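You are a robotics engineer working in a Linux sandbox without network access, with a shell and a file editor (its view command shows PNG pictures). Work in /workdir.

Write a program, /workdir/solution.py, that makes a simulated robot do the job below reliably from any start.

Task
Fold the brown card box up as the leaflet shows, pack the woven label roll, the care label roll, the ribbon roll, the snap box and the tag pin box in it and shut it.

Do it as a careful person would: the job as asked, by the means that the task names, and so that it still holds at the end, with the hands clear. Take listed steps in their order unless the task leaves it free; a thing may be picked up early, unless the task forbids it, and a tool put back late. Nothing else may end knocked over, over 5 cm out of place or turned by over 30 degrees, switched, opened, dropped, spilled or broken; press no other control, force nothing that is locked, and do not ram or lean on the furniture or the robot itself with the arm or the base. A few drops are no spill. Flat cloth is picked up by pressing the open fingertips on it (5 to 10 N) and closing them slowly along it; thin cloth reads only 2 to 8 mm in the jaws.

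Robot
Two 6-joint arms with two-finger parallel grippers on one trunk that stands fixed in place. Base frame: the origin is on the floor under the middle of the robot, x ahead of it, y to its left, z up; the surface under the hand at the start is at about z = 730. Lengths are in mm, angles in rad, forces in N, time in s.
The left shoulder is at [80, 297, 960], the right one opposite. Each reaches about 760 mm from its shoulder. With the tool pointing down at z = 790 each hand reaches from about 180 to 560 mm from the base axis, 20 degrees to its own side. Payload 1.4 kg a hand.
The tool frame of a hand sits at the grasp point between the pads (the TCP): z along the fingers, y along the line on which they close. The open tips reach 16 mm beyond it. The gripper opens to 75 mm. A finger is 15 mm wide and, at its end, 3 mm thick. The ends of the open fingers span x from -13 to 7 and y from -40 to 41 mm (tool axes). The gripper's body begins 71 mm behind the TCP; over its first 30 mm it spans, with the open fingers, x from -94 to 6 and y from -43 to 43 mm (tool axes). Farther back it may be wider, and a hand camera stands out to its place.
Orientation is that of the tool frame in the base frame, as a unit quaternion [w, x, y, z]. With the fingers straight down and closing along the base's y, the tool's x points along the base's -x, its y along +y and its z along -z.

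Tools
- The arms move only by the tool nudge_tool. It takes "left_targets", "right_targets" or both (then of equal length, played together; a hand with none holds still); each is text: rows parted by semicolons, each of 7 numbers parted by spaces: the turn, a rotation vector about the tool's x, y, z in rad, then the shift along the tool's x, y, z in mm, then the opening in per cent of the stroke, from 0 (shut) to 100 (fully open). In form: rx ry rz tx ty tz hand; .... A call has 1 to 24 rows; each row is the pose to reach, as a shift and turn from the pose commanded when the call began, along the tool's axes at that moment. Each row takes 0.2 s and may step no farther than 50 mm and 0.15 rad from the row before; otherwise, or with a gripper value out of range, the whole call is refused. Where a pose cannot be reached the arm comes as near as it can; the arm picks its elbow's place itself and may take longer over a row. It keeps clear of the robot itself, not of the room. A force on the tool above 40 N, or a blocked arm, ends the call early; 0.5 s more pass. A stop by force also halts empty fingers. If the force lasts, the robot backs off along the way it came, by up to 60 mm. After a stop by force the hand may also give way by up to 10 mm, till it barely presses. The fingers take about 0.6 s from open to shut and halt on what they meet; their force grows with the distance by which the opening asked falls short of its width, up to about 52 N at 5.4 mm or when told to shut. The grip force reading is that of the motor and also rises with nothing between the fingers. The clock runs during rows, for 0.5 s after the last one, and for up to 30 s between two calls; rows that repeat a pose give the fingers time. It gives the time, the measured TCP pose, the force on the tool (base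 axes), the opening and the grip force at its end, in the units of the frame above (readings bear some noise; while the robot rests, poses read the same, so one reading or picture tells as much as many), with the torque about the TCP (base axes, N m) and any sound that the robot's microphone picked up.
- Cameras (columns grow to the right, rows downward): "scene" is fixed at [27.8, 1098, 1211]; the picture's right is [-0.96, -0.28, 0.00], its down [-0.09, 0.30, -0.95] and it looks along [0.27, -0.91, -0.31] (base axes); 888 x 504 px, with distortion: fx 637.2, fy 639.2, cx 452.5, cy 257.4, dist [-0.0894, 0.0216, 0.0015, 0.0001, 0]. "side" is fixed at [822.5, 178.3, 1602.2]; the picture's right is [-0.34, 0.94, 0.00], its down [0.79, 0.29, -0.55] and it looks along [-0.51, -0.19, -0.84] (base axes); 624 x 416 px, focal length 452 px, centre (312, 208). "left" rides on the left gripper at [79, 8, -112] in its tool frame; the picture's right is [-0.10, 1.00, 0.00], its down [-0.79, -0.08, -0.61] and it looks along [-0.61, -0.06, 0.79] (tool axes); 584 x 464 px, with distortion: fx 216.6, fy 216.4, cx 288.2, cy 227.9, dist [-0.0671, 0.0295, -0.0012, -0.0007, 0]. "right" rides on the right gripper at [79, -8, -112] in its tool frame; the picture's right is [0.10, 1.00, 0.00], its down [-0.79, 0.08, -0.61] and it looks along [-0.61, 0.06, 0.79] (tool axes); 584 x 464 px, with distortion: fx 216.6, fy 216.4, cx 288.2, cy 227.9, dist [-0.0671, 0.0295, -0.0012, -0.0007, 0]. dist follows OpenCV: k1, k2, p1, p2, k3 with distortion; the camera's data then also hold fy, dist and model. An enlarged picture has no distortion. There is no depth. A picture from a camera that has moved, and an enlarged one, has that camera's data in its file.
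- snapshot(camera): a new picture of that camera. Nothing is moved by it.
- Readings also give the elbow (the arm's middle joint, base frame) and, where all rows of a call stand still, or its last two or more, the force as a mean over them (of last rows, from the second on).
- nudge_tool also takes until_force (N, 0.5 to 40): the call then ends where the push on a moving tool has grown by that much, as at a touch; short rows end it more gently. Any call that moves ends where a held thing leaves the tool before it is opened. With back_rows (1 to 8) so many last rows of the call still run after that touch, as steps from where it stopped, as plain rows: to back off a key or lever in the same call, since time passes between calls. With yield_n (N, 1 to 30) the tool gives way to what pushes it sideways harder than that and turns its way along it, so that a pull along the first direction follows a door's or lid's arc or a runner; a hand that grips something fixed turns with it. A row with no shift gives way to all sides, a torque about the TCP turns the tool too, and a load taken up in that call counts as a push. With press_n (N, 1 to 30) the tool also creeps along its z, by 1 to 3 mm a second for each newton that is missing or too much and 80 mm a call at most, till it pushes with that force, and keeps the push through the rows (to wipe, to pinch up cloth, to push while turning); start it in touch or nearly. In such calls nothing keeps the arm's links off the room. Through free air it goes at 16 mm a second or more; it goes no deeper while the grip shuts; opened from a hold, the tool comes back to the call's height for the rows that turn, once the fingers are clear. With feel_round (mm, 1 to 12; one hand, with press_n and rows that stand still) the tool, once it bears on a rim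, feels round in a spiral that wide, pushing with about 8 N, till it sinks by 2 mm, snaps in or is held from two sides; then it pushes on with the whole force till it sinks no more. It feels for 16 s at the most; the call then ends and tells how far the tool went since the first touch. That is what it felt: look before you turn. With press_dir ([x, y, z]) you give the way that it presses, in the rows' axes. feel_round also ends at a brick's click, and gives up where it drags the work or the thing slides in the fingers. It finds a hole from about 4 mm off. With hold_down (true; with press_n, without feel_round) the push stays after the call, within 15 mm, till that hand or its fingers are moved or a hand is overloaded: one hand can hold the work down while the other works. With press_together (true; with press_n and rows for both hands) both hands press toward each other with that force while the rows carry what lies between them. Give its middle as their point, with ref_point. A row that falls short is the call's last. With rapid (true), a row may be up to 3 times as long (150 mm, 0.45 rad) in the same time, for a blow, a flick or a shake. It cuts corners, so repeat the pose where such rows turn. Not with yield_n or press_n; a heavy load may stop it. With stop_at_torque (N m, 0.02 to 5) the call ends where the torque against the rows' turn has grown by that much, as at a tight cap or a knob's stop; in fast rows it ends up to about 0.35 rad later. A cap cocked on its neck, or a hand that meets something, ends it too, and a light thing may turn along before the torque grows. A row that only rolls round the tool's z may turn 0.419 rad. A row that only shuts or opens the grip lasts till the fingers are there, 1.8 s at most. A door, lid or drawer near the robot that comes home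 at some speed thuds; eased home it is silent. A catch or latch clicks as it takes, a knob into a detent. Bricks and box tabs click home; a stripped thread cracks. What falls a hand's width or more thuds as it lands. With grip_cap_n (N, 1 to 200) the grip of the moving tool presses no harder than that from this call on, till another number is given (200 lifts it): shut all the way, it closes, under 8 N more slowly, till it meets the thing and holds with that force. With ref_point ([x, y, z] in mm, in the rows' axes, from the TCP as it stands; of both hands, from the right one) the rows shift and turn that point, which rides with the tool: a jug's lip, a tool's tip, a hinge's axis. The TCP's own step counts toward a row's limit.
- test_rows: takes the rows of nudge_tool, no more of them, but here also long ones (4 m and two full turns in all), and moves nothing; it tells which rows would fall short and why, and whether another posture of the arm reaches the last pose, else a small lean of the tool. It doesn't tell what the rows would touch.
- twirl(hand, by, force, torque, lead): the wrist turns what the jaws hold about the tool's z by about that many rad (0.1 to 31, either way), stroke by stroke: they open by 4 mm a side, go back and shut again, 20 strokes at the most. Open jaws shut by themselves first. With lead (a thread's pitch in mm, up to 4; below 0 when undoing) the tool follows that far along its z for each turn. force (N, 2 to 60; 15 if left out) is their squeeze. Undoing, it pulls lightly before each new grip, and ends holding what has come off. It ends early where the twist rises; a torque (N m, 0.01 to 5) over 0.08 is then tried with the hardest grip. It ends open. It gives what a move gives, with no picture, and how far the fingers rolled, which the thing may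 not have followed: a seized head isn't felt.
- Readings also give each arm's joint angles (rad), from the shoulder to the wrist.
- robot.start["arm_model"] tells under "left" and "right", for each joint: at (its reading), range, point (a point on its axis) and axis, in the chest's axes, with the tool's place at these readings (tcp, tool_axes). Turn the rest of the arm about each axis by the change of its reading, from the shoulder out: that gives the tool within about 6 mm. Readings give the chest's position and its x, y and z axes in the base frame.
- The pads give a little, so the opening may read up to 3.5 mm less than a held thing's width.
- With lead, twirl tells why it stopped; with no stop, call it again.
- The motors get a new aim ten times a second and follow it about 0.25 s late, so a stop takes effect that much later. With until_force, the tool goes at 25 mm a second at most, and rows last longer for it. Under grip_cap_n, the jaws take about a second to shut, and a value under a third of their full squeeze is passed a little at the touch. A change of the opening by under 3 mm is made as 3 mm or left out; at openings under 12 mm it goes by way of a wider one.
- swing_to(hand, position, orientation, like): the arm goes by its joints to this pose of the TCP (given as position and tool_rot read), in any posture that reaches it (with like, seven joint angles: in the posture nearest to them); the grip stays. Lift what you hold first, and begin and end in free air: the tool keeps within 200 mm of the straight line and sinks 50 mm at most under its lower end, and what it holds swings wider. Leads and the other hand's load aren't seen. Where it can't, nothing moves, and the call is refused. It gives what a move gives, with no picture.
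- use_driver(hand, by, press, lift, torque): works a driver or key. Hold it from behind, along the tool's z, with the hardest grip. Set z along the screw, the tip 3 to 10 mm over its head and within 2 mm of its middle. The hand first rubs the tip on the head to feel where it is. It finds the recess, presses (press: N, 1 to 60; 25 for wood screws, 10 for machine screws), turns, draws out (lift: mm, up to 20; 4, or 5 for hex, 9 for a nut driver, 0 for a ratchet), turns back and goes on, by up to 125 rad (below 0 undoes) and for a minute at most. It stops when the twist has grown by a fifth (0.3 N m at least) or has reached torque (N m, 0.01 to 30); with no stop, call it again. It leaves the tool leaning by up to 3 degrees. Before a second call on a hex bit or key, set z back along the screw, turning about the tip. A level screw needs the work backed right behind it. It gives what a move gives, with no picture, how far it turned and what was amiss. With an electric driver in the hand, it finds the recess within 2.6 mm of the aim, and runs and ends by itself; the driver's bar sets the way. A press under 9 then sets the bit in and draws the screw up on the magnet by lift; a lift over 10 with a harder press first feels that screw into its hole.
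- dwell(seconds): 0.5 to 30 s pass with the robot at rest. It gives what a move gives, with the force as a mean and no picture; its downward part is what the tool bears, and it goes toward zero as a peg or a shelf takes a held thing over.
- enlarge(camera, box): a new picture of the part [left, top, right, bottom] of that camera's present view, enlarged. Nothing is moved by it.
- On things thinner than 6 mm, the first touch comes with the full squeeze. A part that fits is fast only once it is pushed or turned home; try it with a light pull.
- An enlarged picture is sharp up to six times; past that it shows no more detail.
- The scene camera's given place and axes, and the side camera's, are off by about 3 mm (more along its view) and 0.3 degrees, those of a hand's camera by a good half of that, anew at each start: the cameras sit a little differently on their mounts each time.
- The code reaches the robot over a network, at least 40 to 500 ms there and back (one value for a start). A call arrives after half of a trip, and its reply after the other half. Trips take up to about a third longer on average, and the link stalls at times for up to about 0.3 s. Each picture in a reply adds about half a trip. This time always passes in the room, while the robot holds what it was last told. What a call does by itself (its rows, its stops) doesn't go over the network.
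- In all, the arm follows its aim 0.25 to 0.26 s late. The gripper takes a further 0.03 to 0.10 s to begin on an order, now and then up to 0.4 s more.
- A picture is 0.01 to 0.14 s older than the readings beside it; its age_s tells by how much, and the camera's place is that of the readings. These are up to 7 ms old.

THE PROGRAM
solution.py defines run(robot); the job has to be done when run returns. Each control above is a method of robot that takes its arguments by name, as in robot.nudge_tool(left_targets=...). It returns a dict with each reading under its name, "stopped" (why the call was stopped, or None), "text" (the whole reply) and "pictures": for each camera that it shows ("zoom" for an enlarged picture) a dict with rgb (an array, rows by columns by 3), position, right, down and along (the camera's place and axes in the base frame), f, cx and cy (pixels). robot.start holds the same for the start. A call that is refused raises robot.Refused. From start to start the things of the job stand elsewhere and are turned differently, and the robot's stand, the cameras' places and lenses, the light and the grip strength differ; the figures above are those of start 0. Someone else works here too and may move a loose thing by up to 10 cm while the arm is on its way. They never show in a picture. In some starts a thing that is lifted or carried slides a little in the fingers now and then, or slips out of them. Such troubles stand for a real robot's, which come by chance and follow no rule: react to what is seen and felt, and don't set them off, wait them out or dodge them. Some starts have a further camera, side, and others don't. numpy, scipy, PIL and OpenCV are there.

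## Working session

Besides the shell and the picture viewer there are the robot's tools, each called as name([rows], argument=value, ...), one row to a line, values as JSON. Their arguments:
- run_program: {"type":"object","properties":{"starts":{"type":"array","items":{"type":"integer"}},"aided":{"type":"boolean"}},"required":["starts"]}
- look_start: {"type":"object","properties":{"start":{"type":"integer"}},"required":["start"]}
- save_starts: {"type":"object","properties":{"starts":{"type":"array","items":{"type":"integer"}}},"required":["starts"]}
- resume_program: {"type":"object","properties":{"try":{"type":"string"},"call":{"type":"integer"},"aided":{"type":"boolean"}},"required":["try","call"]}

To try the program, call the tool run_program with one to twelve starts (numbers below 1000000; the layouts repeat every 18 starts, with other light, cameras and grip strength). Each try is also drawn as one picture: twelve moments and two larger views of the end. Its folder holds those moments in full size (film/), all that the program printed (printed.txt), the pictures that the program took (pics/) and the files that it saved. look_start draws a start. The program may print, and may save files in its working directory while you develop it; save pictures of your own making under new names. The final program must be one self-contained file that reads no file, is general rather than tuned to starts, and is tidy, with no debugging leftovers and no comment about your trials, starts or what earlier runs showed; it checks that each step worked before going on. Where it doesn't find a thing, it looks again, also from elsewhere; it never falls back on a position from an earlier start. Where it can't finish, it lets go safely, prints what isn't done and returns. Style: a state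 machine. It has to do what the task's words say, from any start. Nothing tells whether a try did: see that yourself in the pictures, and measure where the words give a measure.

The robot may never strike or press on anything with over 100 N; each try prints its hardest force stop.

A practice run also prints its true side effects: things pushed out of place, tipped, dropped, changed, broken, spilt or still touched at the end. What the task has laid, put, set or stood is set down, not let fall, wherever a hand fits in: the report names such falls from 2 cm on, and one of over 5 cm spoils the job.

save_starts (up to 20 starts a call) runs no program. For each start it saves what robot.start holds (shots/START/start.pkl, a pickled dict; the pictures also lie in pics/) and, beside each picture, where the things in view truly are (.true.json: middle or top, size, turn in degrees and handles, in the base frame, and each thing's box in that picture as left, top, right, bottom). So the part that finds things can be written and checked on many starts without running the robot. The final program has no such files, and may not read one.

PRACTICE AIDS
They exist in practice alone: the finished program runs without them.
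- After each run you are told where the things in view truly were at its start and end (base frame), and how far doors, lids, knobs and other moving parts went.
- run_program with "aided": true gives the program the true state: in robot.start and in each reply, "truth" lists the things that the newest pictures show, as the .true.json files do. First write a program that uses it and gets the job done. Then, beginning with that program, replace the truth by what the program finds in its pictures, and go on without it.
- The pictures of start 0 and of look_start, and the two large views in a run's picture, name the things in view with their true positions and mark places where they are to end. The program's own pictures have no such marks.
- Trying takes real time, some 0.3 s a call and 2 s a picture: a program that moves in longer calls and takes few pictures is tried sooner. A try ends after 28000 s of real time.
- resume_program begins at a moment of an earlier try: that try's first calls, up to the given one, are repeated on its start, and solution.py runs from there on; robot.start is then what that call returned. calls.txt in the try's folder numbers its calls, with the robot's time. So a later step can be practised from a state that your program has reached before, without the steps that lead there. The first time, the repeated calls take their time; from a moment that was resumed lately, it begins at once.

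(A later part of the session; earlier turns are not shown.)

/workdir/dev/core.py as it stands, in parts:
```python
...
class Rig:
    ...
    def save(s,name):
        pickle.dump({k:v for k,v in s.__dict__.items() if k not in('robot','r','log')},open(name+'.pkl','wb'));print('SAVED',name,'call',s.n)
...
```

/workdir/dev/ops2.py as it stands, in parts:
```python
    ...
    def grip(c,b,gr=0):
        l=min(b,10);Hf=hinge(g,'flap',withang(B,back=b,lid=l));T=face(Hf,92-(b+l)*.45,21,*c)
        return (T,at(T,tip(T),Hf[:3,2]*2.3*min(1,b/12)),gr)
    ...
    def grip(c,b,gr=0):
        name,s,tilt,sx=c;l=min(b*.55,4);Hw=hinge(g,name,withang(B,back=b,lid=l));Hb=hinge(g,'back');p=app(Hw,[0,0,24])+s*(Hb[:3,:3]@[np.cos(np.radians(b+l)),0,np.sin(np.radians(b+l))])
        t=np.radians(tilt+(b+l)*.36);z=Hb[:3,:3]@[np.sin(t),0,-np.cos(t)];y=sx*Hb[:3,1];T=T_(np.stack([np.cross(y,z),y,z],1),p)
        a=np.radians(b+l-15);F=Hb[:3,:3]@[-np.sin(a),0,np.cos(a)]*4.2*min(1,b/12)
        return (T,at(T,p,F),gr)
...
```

View /tmp/a.png

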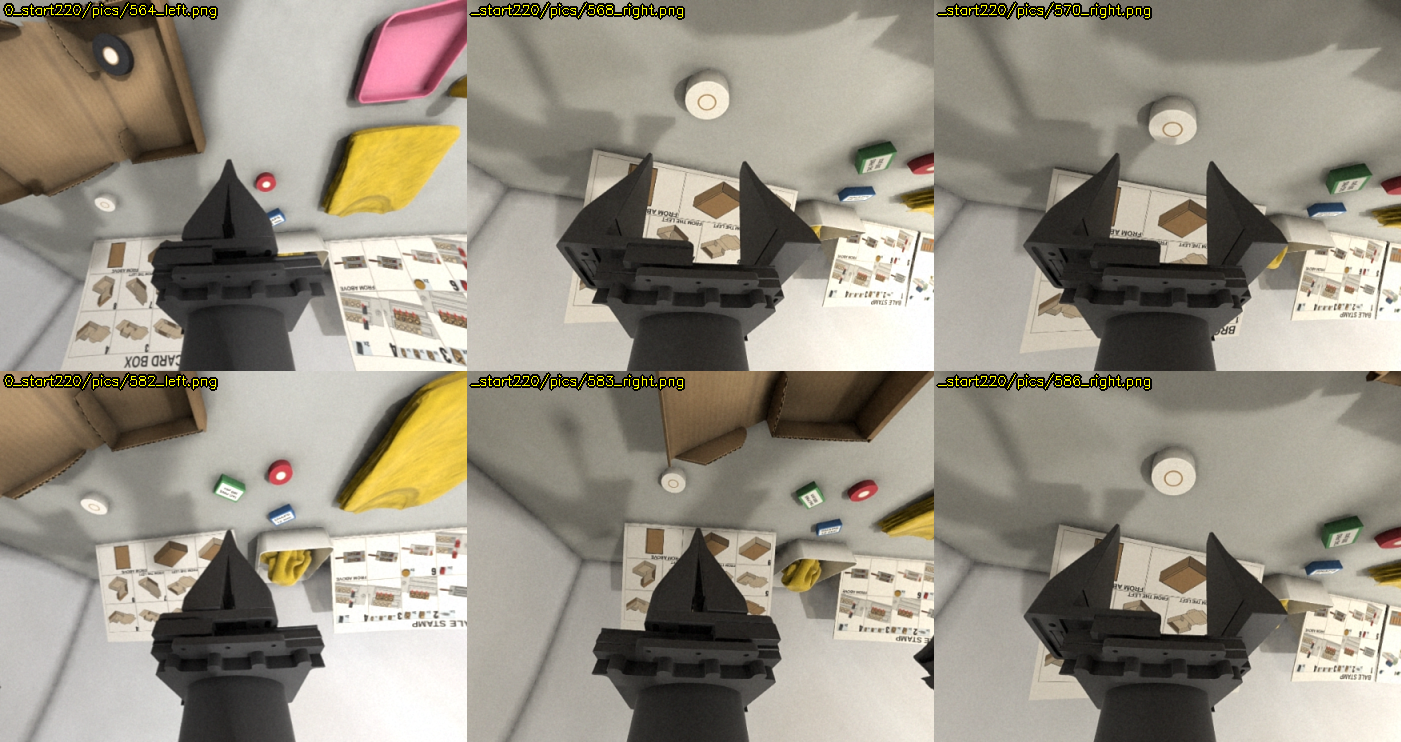

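run_program(starts=[226,227,228,229,230,231])

```text
start 226: the program ran to its end; ended at 1342 s after 796 calls; force stops 1, the hardest at 40 N; side effects: none; picture: runs/161_start226/film.png
truly, at the start (base frame, mm): brown card box middle [418.0, -44.0, 731.0], turned 176.0 degrees; woven label roll middle [628.0, -319.0, 739.0], turned -4.0 degrees; brown card box inside top [418.0, -46.0, 733.0], turned 176.0 degrees; care label roll middle [598.0, -217.0, 740.0], turned 139.0 degrees; ribbon roll middle [644.0, 24.0, 738.0], turned -57.0 degrees; snap box middle [565.0, 168.0, 740.0], turned 119.0 degrees; tag pin box middle [660.0, 167.0, 740.0], turned 49.0 degrees; spare label bundle middle [385.0, 472.0, 742.0], turned -84.0 degrees; thread reel middle [465.0, 470.0, 757.0], turned 90.0 degrees; small square tray middle [420.0, 360.0, 741.0], turned -90.0 degrees; brown card box lid flap middle [399.0, -296.0, 731.0], turned to 0.0 degrees (shut 90.0, open 0.0); brown card box right lid wing middle [296.0, -212.0, 731.0], turned to 0.0 degrees (shut 90.0, open 0.0); folded yellow t-shirt middle [625.0, 400.0, 761.0], turned -89.0 degrees; brown card box lid middle [405.0, -217.0, 731.0], turned to -0.0 degrees (shut 90.0, open 0.0); folded yellow t-shirt middle [635.0, 404.0, 740.0], turned -91.0 degrees; brown card box right back ear middle [293.0, -124.0, 731.0], turned to 0.0 degrees (shut 90.0, open 0.0)
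truly, at the end (base frame, mm): brown card box middle [387.0, 30.0, 731.0], turned -176.0 degrees; woven label roll middle [388.0, 2.0, 742.0], turned 30.0 degrees; brown card box inside top [387.0, 28.0, 733.0], turned -176.0 degrees; care label roll middle [446.0, 7.0, 743.0], turned 82.0 degrees; ribbon roll middle [326.0, 5.0, 741.0], turned -174.0 degrees; snap box middle [346.0, 53.0, 743.0], turned 5.0 degrees; tag pin box middle [419.0, 62.0, 743.0], turned 4.0 degrees; small square tray middle [420.0, 360.0, 741.0], turned -90.0 degrees; spare label bundle middle [385.0, 472.0, 742.0], turned -84.0 degrees; thread reel middle [465.0, 470.0, 757.0], turned 90.0 degrees; brown card box wall top middle [382.0, 93.0, 777.0], turned to 88.0 degrees (shut 90.0, open 0.0); brown card box right front ear middle [314.0, 88.0, 754.0], turned to 89.6 degrees (shut 90.0, open 0.0); brown card box front wall middle [382.0, 96.0, 754.0], turned to 89.3 degrees (shut 90.0, open 0.0); brown card box inner wall middle [382.0, 89.0, 755.0], turned to 91.1 degrees (shut 90.0, open 0.0); brown card box lid flap middle [383.0, 85.0, 752.0], turned to 83.9 degrees (shut 90.0, open 0.0); brown card box left front ear middle [450.0, 98.0, 754.0], turned to 89.6 degrees (shut 90.0, open 0.0)
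truly, parts that move: brown card box lid flap turns from 90 (shut) to 0 (open) degrees: 0 at the start, 0 to 124.6 on the way, 83.9 at the end; brown card box right lid wing turns from 90 (shut) to 0 (open) degrees: 0 at the start, 0 to 172 on the way, 89.8 at the end; brown card box lid turns from 90 (shut) to 0 (open) degrees: -0 at the start, -3.4 to 95.6 on the way, 95.6 at the end; brown card box right back ear turns from 90 (shut) to 0 (open) degrees: 0 at the start, -26.9 to 171.6 on the way, 89.5 at the end; brown card box wall top turns from 90 (shut) to 0 (open) degrees: -0 at the start, -0.7 to 98.5 on the way, 88 at the end; brown card box inner wall turns from 90 (shut) to 0 (open) degrees: 0 at the start, -0.8 to 109.8 on the way, 91.1 at the end; brown card box front wall turns from 90 (shut) to 0 (open) degrees: -0 at the start, -0.2 to 92.3 on the way, 89.3 at the end; brown card box back wall turns from 90 (shut) to 0 (open) degrees: -0 at the start, -1.4 to 90.6 on the way, 87.4 at the end
sides: stopped: stopped in row 20 (left hand): the arm was blocked; the commanded pose is now the measured one
cover: stopped: stopped in row 4 (right hand): the force on the tool passed its limit at 40 N (the readings are from after the stop); the commanded pose is now the measured one
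pack: the fingers did not get round the snap box
pack: the left hand cannot reach [634.  96. 778.]
The box is folded, packed and shut.

start 227: the program ran to its end; ended at 1367 s after 707 calls; force stops 0; side effects: none; picture: runs/161_start227/film.png
truly, at the start (base frame, mm): brown card box middle [371.0, 11.0, 731.0], turned -30.0 degrees; woven label roll middle [589.0, -211.0, 739.0], turned 108.0 degrees; brown card box inside top [372.0, 13.0, 733.0], turned -30.0 degrees; care label roll middle [623.0, -112.0, 740.0], turned -11.0 degrees; ribbon roll middle [588.0, 33.0, 738.0], turned -110.0 degrees; snap box middle [656.0, 255.0, 740.0], turned 94.0 degrees; tag pin box middle [681.0, 131.0, 740.0], turned -29.0 degrees; brown card box left back ear middle [312.0, 148.0, 731.0], turned to 0.0 degrees (shut 90.0, open 0.0); brown card box left lid wing middle [365.0, 218.0, 731.0], turned to 0.0 degrees (shut 90.0, open 0.0); brown card box back wall middle [416.0, 89.0, 731.0], turned to -0.0 degrees (shut 90.0, open 0.0); brown card box lid middle [458.0, 162.0, 731.0], turned to -0.0 degrees (shut 90.0, open 0.0); brown card box left side middle [268.0, 71.0, 731.0], turned to 0.0 degrees (shut 90.0, open 0.0); brown card box lid flap middle [497.0, 230.0, 731.0], turned to 0.0 degrees (shut 90.0, open 0.0); brown card box right lid wing middle [553.0, 110.0, 731.0], turned to 0.0 degrees (shut 90.0, open 0.0); brown card box right back ear middle [519.0, 29.0, 731.0], turned to 0.0 degrees (shut 90.0, open 0.0); brown card box left front ear middle [222.0, -9.0, 731.0], turned to -0.0 degrees (shut 90.0, open 0.0)
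truly, at the end (base frame, mm): brown card box middle [378.0, -25.0, 731.0], turned -6.0 degrees; woven label roll middle [379.0, 1.0, 742.0], turned 134.0 degrees; brown card box inside top [378.0, -23.0, 733.0], turned -6.0 degrees; care label roll middle [320.0, 5.0, 743.0], turned 105.0 degrees; ribbon roll middle [435.0, -6.0, 741.0], turned -39.0 degrees; snap box middle [335.0, -42.0, 743.0], turned -3.0 degrees; tag pin box middle [408.0, -55.0, 743.0], turned 176.0 degrees; small square tray middle [320.0, 410.0, 741.0], turned -90.0 degrees; thread reel middle [365.0, 520.0, 757.0], turned 90.0 degrees; spare label bundle middle [285.0, 522.0, 742.0], turned -84.0 degrees; brown card box wall top middle [372.0, -88.0, 777.0], turned to 87.0 degrees (shut 90.0, open 0.0); brown card box left front ear middle [304.0, -81.0, 754.0], turned to 89.6 degrees (shut 90.0, open 0.0); brown card box front wall middle [371.0, -91.0, 754.0], turned to 89.4 degrees (shut 90.0, open 0.0); brown card box inner wall middle [372.0, -84.0, 755.0], turned to 92.1 degrees (shut 90.0, open 0.0); folded yellow t-shirt middle [525.0, 450.0, 761.0], turned -89.0 degrees; brown card box lid flap middle [372.0, -80.0, 752.0], turned to 84.2 degrees (shut 90.0, open 0.0)
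truly, parts that move: brown card box left back ear turns from 90 (shut) to 0 (open) degrees: 0 at the start, -78.9 to 166.6 on the way, 89.5 at the end; brown card box left lid wing turns from 90 (shut) to 0 (open) degrees: 0 at the start, 0 to 172 on the way, 89.2 at the end; brown card box back wall turns from 90 (shut) to 0 (open) degrees: -0 at the start, -1.6 to 90.6 on the way, 87.4 at the end; brown card box lid turns from 90 (shut) to 0 (open) degrees: -0 at the start, -5.5 to 95.4 on the way, 95.4 at the end; brown card box left side turns from 90 (shut) to 0 (open) degrees: 0 at the start, 0 to 161.1 on the way, 89.1 at the end; brown card box lid flap turns from 90 (shut) to 0 (open) degrees: 0 at the start, 0 to 139.2 on the way, 84.2 at the end; brown card box right lid wing turns from 90 (shut) to 0 (open) degrees: 0 at the start, 0 to 172 on the way, 95.9 at the end; brown card box right back ear turns from 90 (shut) to 0 (open) degrees: 0 at the start, -14.5 to 160.6 on the way, 89.5 at the end
cover: a pose was out of reach
The box is folded, packed and shut.

start 228: the program ran to its end; ended at 1543 s after 897 calls; force stops 2, the hardest at 40 N; side effects: none; picture: runs/161_start228/film.png
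truly, at the start (base frame, mm): brown card box middle [439.0, -25.0, 731.0], turned -158.0 degrees; woven label roll middle [709.0, -210.0, 739.0], turned -125.0 degrees; brown card box inside top [440.0, -27.0, 733.0], turned -158.0 degrees; care label roll middle [714.0, -290.0, 740.0], turned -98.0 degrees; ribbon roll middle [704.0, -82.0, 738.0], turned 87.0 degrees; snap box middle [688.0, 78.0, 740.0], turned -137.0 degrees; tag pin box middle [585.0, 214.0, 740.0], turned 155.0 degrees; brown card box right back ear middle [361.0, -152.0, 731.0], turned to 0.0 degrees (shut 90.0, open 0.0); brown card box right lid wing middle [403.0, -229.0, 731.0], turned to 0.0 degrees (shut 90.0, open 0.0); brown card box right side middle [328.0, -70.0, 731.0], turned to 0.0 degrees (shut 90.0, open 0.0); brown card box inner wall middle [387.0, 105.0, 731.0], turned to 0.0 degrees (shut 90.0, open 0.0); brown card box back wall middle [472.0, -108.0, 731.0], turned to -0.0 degrees (shut 90.0, open 0.0); brown card box wall top middle [396.0, 82.0, 731.0], turned to -0.0 degrees (shut 90.0, open 0.0); brown card box lid middle [503.0, -186.0, 731.0], turned to -0.0 degrees (shut 90.0, open 0.0); brown card box right front ear middle [294.0, 16.0, 731.0], turned to -0.0 degrees (shut 90.0, open 0.0); brown card box front wall middle [406.0, 58.0, 731.0], turned to -0.0 degrees (shut 90.0, open 0.0)
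truly, at the end (base frame, mm): brown card box middle [387.0, 20.0, 731.0], turned -179.0 degrees; woven label roll middle [385.0, -7.0, 742.0], turned -121.0 degrees; brown card box inside top [387.0, 19.0, 733.0], turned -179.0 degrees; care label roll middle [442.0, -8.0, 743.0], turned -125.0 degrees; ribbon roll middle [331.0, -11.0, 741.0], turned 73.0 degrees; snap box middle [348.0, 41.0, 743.0], turned -178.0 degrees; tag pin box middle [423.0, 44.0, 743.0], turned -179.0 degrees; small square tray middle [420.0, 360.0, 741.0], turned -90.0 degrees; spare label bundle middle [385.0, 472.0, 742.0], turned -84.0 degrees; thread reel middle [465.0, 470.0, 757.0], turned 90.0 degrees; brown card box wall top middle [386.0, 84.0, 777.0], turned to 88.4 degrees (shut 90.0, open 0.0); brown card box right front ear middle [318.0, 82.0, 754.0], turned to 89.6 degrees (shut 90.0, open 0.0); brown card box front wall middle [386.0, 87.0, 754.0], turned to 89.4 degrees (shut 90.0, open 0.0); brown card box inner wall middle [386.0, 80.0, 755.0], turned to 90.9 degrees (shut 90.0, open 0.0); brown card box lid flap middle [386.0, 75.0, 752.0], turned to 83.8 degrees (shut 90.0, open 0.0); brown card box right back ear middle [317.0, -45.0, 754.0], turned to 89.5 degrees (shut 90.0, open 0.0)
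truly, parts that move: brown card box right back ear turns from 90 (shut) to 0 (open) degrees: 0 at the start, -28.3 to 172 on the way, 89.5 at the end; brown card box right lid wing turns from 90 (shut) to 0 (open) degrees: 0 at the start, 0 to 172 on the way, 89.9 at the end; brown card box right side turns from 90 (shut) to 0 (open) degrees: 0 at the start, 0 to 149.7 on the way, 89.5 at the end; brown card box inner wall turns from 90 (shut) to 0 (open) degrees: 0 at the start, -0.7 to 110.6 on the way, 90.9 at the end; brown card box back wall turns from 90 (shut) to 0 (open) degrees: -0 at the start, -1.4 to 90.6 on the way, 87.4 at the end; brown card box wall top turns from 90 (shut) to 0 (open) degrees: -0 at the start, -0.5 to 98.5 on the way, 88.4 at the end; brown card box lid turns from 90 (shut) to 0 (open) degrees: -0 at the start, -2.6 to 95.6 on the way, 95.6 at the end; brown card box right front ear turns from 90 (shut) to 0 (open) degrees: -0 at the start, -28.1 to 161.5 on the way, 89.6 at the end
sides: stopped: stopped in row 4 (left hand): the force on the tool passed its limit at 40 N (the readings are from after the stop); the commanded pose is now the measured one
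sides: stopped: stopped in row 7 (left hand): the force on the tool passed its limit at 40 N (the readings are from after the stop); the commanded pose is now the measured one
cover: a pose was out of reach
The box is folded, packed and shut.

start 229: the program ran to its end; ended at 1305 s after 779 calls; force stops 1, the hardest at 40 N; side effects: none; picture: runs/161_start229/film.png
truly, at the start (base frame, mm): brown card box middle [278.0, -134.0, 731.0], turned -155.0 degrees; woven label roll middle [571.0, -136.0, 739.0], turned 99.0 degrees; brown card box inside top [279.0, -135.0, 733.0], turned -155.0 degrees; care label roll middle [538.0, -352.0, 740.0], turned -56.0 degrees; ribbon roll middle [423.0, 27.0, 738.0], turned -85.0 degrees; snap box middle [470.0, -67.0, 740.0], turned -7.0 degrees; tag pin box middle [499.0, 50.0, 740.0], turned 158.0 degrees; thread reel middle [315.0, 470.0, 757.0], turned 90.0 degrees; folded yellow t-shirt middle [475.0, 400.0, 761.0], turned -89.0 degrees; brown card box lid middle [352.0, -291.0, 731.0], turned to -0.0 degrees (shut 90.0, open 0.0); brown card box left lid wing middle [451.0, -247.0, 731.0], turned to 0.0 degrees (shut 90.0, open 0.0); brown card box back wall middle [316.0, -215.0, 731.0], turned to -0.0 degrees (shut 90.0, open 0.0); brown card box lid flap middle [385.0, -363.0, 731.0], turned to 0.0 degrees (shut 90.0, open 0.0); folded yellow t-shirt middle [485.0, 404.0, 740.0], turned -91.0 degrees; brown card box left back ear middle [423.0, -163.0, 731.0], turned to 0.0 degrees (shut 90.0, open 0.0); spare label bundle middle [235.0, 472.0, 742.0], turned -84.0 degrees
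truly, at the end (base frame, mm): brown card box middle [392.0, 33.0, 731.0], turned -174.0 degrees; woven label roll middle [339.0, 4.0, 742.0], turned 59.0 degrees; brown card box inside top [392.0, 32.0, 733.0], turned -174.0 degrees; care label roll middle [394.0, 7.0, 743.0], turned -22.0 degrees; ribbon roll middle [448.0, 17.0, 741.0], turned -109.0 degrees; snap box middle [348.0, 56.0, 743.0], turned 3.0 degrees; tag pin box middle [422.0, 63.0, 743.0], turned -172.0 degrees; small square tray middle [270.0, 360.0, 741.0], turned -90.0 degrees; thread reel middle [315.0, 470.0, 757.0], turned 90.0 degrees; spare label bundle middle [235.0, 472.0, 742.0], turned -84.0 degrees; folded yellow t-shirt middle [475.0, 400.0, 761.0], turned -89.0 degrees; folded yellow t-shirt middle [485.0, 404.0, 740.0], turned -91.0 degrees; brown card box wall top middle [385.0, 97.0, 777.0], turned to 86.7 degrees (shut 90.0, open 0.0); brown card box right front ear middle [318.0, 89.0, 754.0], turned to 89.6 degrees (shut 90.0, open 0.0); brown card box front wall middle [385.0, 100.0, 754.0], turned to 89.4 degrees (shut 90.0, open 0.0); brown card box inner wall middle [386.0, 93.0, 755.0], turned to 92.4 degrees (shut 90.0, open 0.0)
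truly, parts that move: brown card box lid turns from 90 (shut) to 0 (open) degrees: -0 at the start, -0.5 to 95.6 on the way, 95.6 at the end; brown card box left lid wing turns from 90 (shut) to 0 (open) degrees: 0 at the start, 0 to 172 on the way, 96.9 at the end; brown card box back wall turns from 90 (shut) to 0 (open) degrees: -0 at the start, -1.3 to 90.6 on the way, 87.4 at the end; brown card box lid flap turns from 90 (shut) to 0 (open) degrees: 0 at the start, 0 to 125 on the way, 83.9 at the end; brown card box left back ear turns from 90 (shut) to 0 (open) degrees: 0 at the start, -16.3 to 155.1 on the way, 89.4 at the end; brown card box left front ear turns from 90 (shut) to 0 (open) degrees: -0 at the start, -34.2 to 163 on the way, 89.6 at the end; brown card box left side turns from 90 (shut) to 0 (open) degrees: 0 at the start, 0 to 151 on the way, 89.1 at the end; brown card box front wall turns from 90 (shut) to 0 (open) degrees: -0 at the start, -0.1 to 91 on the way, 89.4 at the end
cover: stopped: stopped in row 4 (right hand): the force on the tool passed its limit at 40 N (the readings are from after the stop); the commanded pose is now the measured one
The box is folded, packed and shut.

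start 230: the program ran to its end; ended at 1485 s after 730 calls; force stops 1, the hardest at 40 N; side effects: none; picture: runs/161_start230/film.png
truly, at the start (base frame, mm): brown card box middle [438.0, 231.0, 731.0], turned 145.0 degrees; woven label roll middle [520.0, -42.0, 739.0], turned 133.0 degrees; brown card box inside top [437.0, 230.0, 733.0], turned 145.0 degrees; care label roll middle [673.0, -36.0, 740.0], turned 174.0 degrees; ribbon roll middle [642.0, 33.0, 738.0], turned -100.0 degrees; snap box middle [622.0, 107.0, 740.0], turned -33.0 degrees; tag pin box middle [629.0, 394.0, 740.0], turned -8.0 degrees; brown card box right back ear middle [290.0, 228.0, 731.0], turned to 0.0 degrees (shut 90.0, open 0.0); brown card box right side middle [341.0, 300.0, 731.0], turned to 0.0 degrees (shut 90.0, open 0.0); brown card box back wall middle [386.0, 159.0, 731.0], turned to -0.0 degrees (shut 90.0, open 0.0); brown card box right lid wing middle [248.0, 151.0, 731.0], turned to 0.0 degrees (shut 90.0, open 0.0); brown card box lid middle [338.0, 90.0, 731.0], turned to -0.0 degrees (shut 90.0, open 0.0); brown card box lid flap middle [292.0, 25.0, 731.0], turned to 0.0 degrees (shut 90.0, open 0.0); brown card box right front ear middle [394.0, 375.0, 731.0], turned to -0.0 degrees (shut 90.0, open 0.0); brown card box front wall middle [490.0, 304.0, 731.0], turned to -0.0 degrees (shut 90.0, open 0.0); brown card box left back ear middle [484.0, 90.0, 731.0], turned to 0.0 degrees (shut 90.0, open 0.0)
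truly, at the end (base frame, mm): brown card box middle [381.0, 34.0, 731.0], turned -176.0 degrees; woven label roll middle [381.0, 8.0, 742.0], turned 135.0 degrees; brown card box inside top [382.0, 33.0, 733.0], turned -176.0 degrees; care label roll middle [438.0, 11.0, 743.0], turned 133.0 degrees; ribbon roll middle [325.0, 4.0, 741.0], turned 84.0 degrees; snap box middle [339.0, 60.0, 743.0], turned 3.0 degrees; tag pin box middle [417.0, 64.0, 743.0], turned -176.0 degrees; small square tray middle [370.0, 510.0, 741.0], turned -90.0 degrees; brown card box wall top middle [377.0, 98.0, 777.0], turned to 88.5 degrees (shut 90.0, open 0.0); brown card box right front ear middle [309.0, 93.0, 754.0], turned to 89.6 degrees (shut 90.0, open 0.0); brown card box front wall middle [377.0, 101.0, 754.0], turned to 89.3 degrees (shut 90.0, open 0.0); brown card box inner wall middle [377.0, 94.0, 755.0], turned to 90.6 degrees (shut 90.0, open 0.0); brown card box lid flap middle [377.0, 89.0, 752.0], turned to 83.9 degrees (shut 90.0, open 0.0); brown card box left front ear middle [445.0, 102.0, 754.0], turned to 89.6 degrees (shut 90.0, open 0.0); brown card box right back ear middle [315.0, -34.0, 754.0], turned to 89.5 degrees (shut 90.0, open 0.0); brown card box right side middle [285.0, 27.0, 754.0], turned to 90.0 degrees (shut 90.0, open 0.0)
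truly, parts that move: brown card box right back ear turns from 90 (shut) to 0 (open) degrees: 0 at the start, -27.7 to 169.2 on the way, 89.5 at the end; brown card box right side turns from 90 (shut) to 0 (open) degrees: 0 at the start, 0 to 149.2 on the way, 90 at the end; brown card box back wall turns from 90 (shut) to 0 (open) degrees: -0 at the start, -1.4 to 90.6 on the way, 87.4 at the end; brown card box right lid wing turns from 90 (shut) to 0 (open) degrees: 0 at the start, 0 to 172 on the way, 89.6 at the end; brown card box lid turns from 90 (shut) to 0 (open) degrees: -0 at the start, -0.5 to 95.6 on the way, 95.6 at the end; brown card box lid flap turns from 90 (shut) to 0 (open) degrees: 0 at the start, 0 to 117.9 on the way, 83.9 at the end; brown card box right front ear turns from 90 (shut) to 0 (open) degrees: -0 at the start, -27.6 to 165.6 on the way, 89.6 at the end; brown card box front wall turns from 90 (shut) to 0 (open) degrees: -0 at the start, -0.2 to 90.6 on the way, 89.3 at the end
cover: stopped: stopped in row 2 (right hand): the force on the tool passed its limit at 40 N (the readings are from after the stop); the commanded pose is now the measured one
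The box is folded, packed and shut.

start 231: the program ran to its end; ended at 1545 s after 764 calls; force stops 1, the hardest at 40 N; side effects: none; picture: runs/161_start231/film.png
truly, at the start (base frame, mm): brown card box middle [483.0, 128.0, 731.0], turned 164.0 degrees; woven label roll middle [568.0, -239.0, 739.0], turned 81.0 degrees; brown card box inside top [482.0, 126.0, 733.0], turned 164.0 degrees; care label roll middle [622.0, -60.0, 740.0], turned 75.0 degrees; ribbon roll middle [673.0, 123.0, 738.0], turned 0.0 degrees; snap box middle [687.0, 231.0, 740.0], turned 176.0 degrees; tag pin box middle [679.0, 311.0, 740.0], turned 26.0 degrees; brown card box right front ear middle [394.0, 249.0, 731.0], turned to -0.0 degrees (shut 90.0, open 0.0); brown card box right side middle [368.0, 161.0, 731.0], turned to 0.0 degrees (shut 90.0, open 0.0); brown card box right back ear middle [344.0, 76.0, 731.0], turned to 0.0 degrees (shut 90.0, open 0.0); brown card box front wall middle [508.0, 213.0, 731.0], turned to -0.0 degrees (shut 90.0, open 0.0); brown card box wall top middle [515.0, 238.0, 731.0], turned to -0.0 degrees (shut 90.0, open 0.0); brown card box inner wall middle [522.0, 263.0, 731.0], turned to 0.0 degrees (shut 90.0, open 0.0); brown card box back wall middle [458.0, 42.0, 731.0], turned to -0.0 degrees (shut 90.0, open 0.0); brown card box right lid wing middle [329.0, -11.0, 731.0], turned to 0.0 degrees (shut 90.0, open 0.0); small square tray middle [420.0, 460.0, 741.0], turned -90.0 degrees
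truly, at the end (base frame, mm): brown card box middle [381.0, 27.0, 731.0], turned -175.0 degrees; brown card box inside top [382.0, 25.0, 733.0], turned -175.0 degrees; care label roll middle [383.0, -1.0, 743.0], turned 80.0 degrees; ribbon roll middle [437.0, 8.0, 741.0], turned 64.0 degrees; snap box middle [337.0, 53.0, 743.0], turned -175.0 degrees; tag pin box middle [415.0, 58.0, 743.0], turned 5.0 degrees; small square tray middle [420.0, 460.0, 741.0], turned -90.0 degrees; brown card box wall top middle [376.0, 90.0, 777.0], turned to 88.4 degrees (shut 90.0, open 0.0); brown card box right front ear middle [309.0, 84.0, 754.0], turned to 89.6 degrees (shut 90.0, open 0.0); brown card box front wall middle [376.0, 94.0, 754.0], turned to 89.4 degrees (shut 90.0, open 0.0); brown card box inner wall middle [376.0, 86.0, 755.0], turned to 90.7 degrees (shut 90.0, open 0.0); brown card box lid flap middle [377.0, 82.0, 752.0], turned to 84.2 degrees (shut 90.0, open 0.0); spare label bundle middle [385.0, 572.0, 742.0], turned -84.0 degrees; brown card box left front ear middle [444.0, 96.0, 754.0], turned to 89.6 degrees (shut 90.0, open 0.0); brown card box right back ear middle [316.0, -42.0, 754.0], turned to 89.5 degrees (shut 90.0, open 0.0); thread reel middle [465.0, 570.0, 757.0], turned 90.0 degrees
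truly, parts that move: brown card box right front ear turns from 90 (shut) to 0 (open) degrees: -0 at the start, -78.7 to 166.6 on the way, 89.6 at the end; brown card box right side turns from 90 (shut) to 0 (open) degrees: 0 at the start, 0 to 161 on the way, 90.6 at the end; brown card box right back ear turns from 90 (shut) to 0 (open) degrees: 0 at the start, -78.7 to 171.8 on the way, 89.5 at the end; brown card box front wall turns from 90 (shut) to 0 (open) degrees: -0 at the start, -0.3 to 90.9 on the way, 89.4 at the end; brown card box wall top turns from 90 (shut) to 0 (open) degrees: -0 at the start, -0.2 to 99 on the way, 88.4 at the end; brown card box inner wall turns from 90 (shut) to 0 (open) degrees: 0 at the start, -0.6 to 107.5 on the way, 90.7 at the end; brown card box back wall turns from 90 (shut) to 0 (open) degrees: -0 at the start, -1.4 to 90.7 on the way, 87.4 at the end; brown card box right lid wing turns from 90 (shut) to 0 (open) degrees: 0 at the start, 0 to 172 on the way, 89.8 at the end
cover: stopped: stopped in row 4 (right hand): the force on the tool passed its limit at 40 N (the readings are from after the stop); the commanded pose is now the measured one
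cover: a pose was out of reach
The box is folded, packed and shut.
```

```bash
cd /workdir; grep -B1 "passed its limit\|was blocked" runs/1[45][0-9]_start*/printed.txt | grep "STOP@" | sed -E 's/runs\/([0-9]+_start[0-9]+)\/printed.txt.(\[[0-9]+\])?> ?/\1 /; s/\(\[[^)]*\)//g; s/LOOK@[^S]*//; s/stopped in //; s/the force on the tool passed its limit at 40 N.*/40N/; s/the arm was blocked.*/blocked/' | cut -c1-170; python3 - <<'EOF'
import glob,os
from PIL import Image,ImageDraw
import numpy as np
W,H=260,206;sheet=Image.new('RGB',(6*W,2*H));num=lambda f:int(os.path.basename(f).split('_')[0])
for k,n in enumerate(range(226,232)):
    fs=sorted(glob.glob(f'runs/161_start{n}/pics/*.png'),key=num)
    pairs=[(a,b) for a,b in zip(fs,fs[1:]) if a.endswith('left.png') and b.endswith('right.png') and num(b)==num(a)+1]
    def green(f):
        a=np.array(Image.open(f).convert('RGB')).astype(float)+2
        return ((a[...,1]>1.35*a[...,0])&(a[...,1]>1.15*a[...,2])&(a[...,1]>35)).sum()
    cand=[p for p in pairs[-6:] if max(map(green,p))>40];f=max(cand[-1],key=green)
    for row,g in enumerate((f,pairs[-1][0])):
        im=Image.open(g).convert('RGB').crop((70,0,520,357)).resize((W,H));ImageDraw.Draw(im).text((4,4),f'{n}',fill=(255,255,0));sheet.paste(im,(k*W,row*H))
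sheet.save('/tmp/a.png')
EOF
```

```text
140_start102 bend left side 170 L s6 (25,-0.15,1,0.2) R s25  gap33 STOP@200 row 19 (left hand): the force
140_start103 slide_box [400.   25.    3.2] L s16 ((-55,-140),left,0,0,9) R s25 ((0,200),right,0,0,9) gap63 STOP@111 row 18 (left hand): the force
140_start109 bend flap 125 R s25 (55,-0.15,-1,0.2) L s25  gap27 STOP@454 row 17 (left hand): the force
140_start110 fold_ear left front ear 158 L s25 (R,0,15.5) R s25  gap87 STOP@158 row 3 (left hand): the force 
152_start115 fold_ear left front ear 158 L s23 (R,0.4,11.6) R s25  gap47 STOP@239 row 3 (left hand): the force 
152_start119 bend left wing 170 L s24 (-26,0.15,1,0.2) R s17  gap45 BLOCK [ -1.  -7.  -3. -21.   1.   4.] [ 0. -2. -0. -2. -0.  1.] STOP@375 row 3 (left hand): the arm wa
152_start120 fold_ear left front ear 158 L s25 (R,0.4,11.5) R s25  gap50 STOP@227 row 3 (left hand): the force 
152_start121 set_panel left side 95 L s10 (25,0.5,-1,0) STOP@302 row 5 (left hand): the force 
157_start126 roll_front L s25 (-15,0,1,0) R s17  gap27 STOP@385 row 3 (left hand): the held t STOP@387 stopped in row 3 (left hand): the held t @392 heard: click, click S
157_start130 bend left side 170 L s20 (0,-0.15,1,0.12) R s25  gap31 BLOCK [  5.  11.  20.  -5. -11.   5.] [  2.  -2.  11. -11.   1.   2.] STOP@148 row 4 (left hand): the 
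158_start140 slide_box [412.   25.    3.2] L s25 ((0,-140),left,0.25,0.25,9) R s25 ((0,200),right,0.5,0,9) gap38 STOP@59 row 12 (right hand): the forc
158_start157 lid True R s25 (0,0,-1,0) L s19 (0,0,-1,0) gap55 STOP@755 row 5 (right hand): the force
```

View /tmp/a.png

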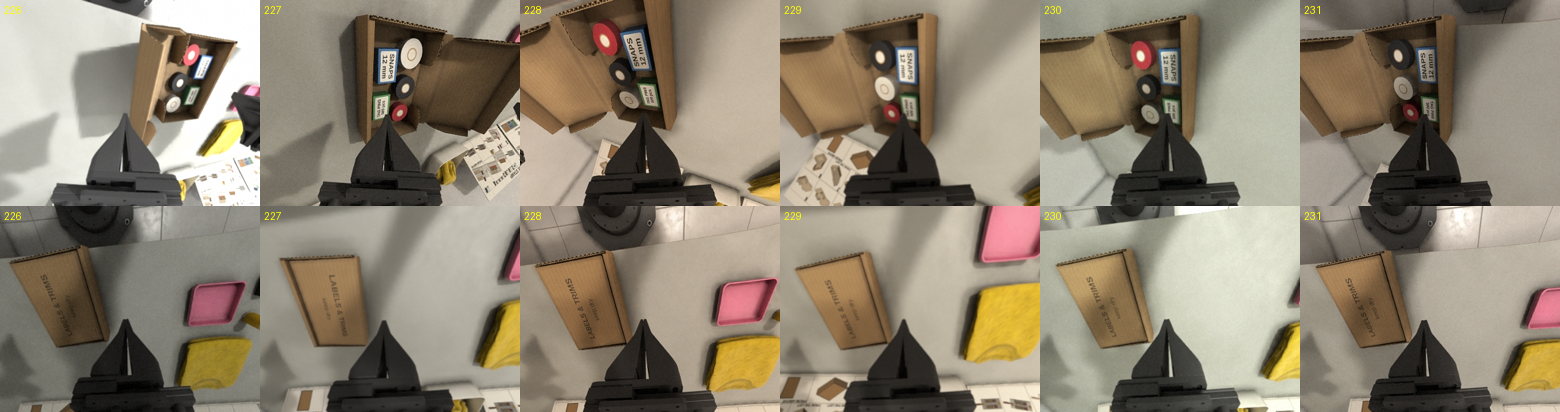

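```bash
cd /workdir && cmp solution.py v/checkpoint4.py
python3 build.py dev calls=1500 until=back
```

```text
3643 lines; long: []
```

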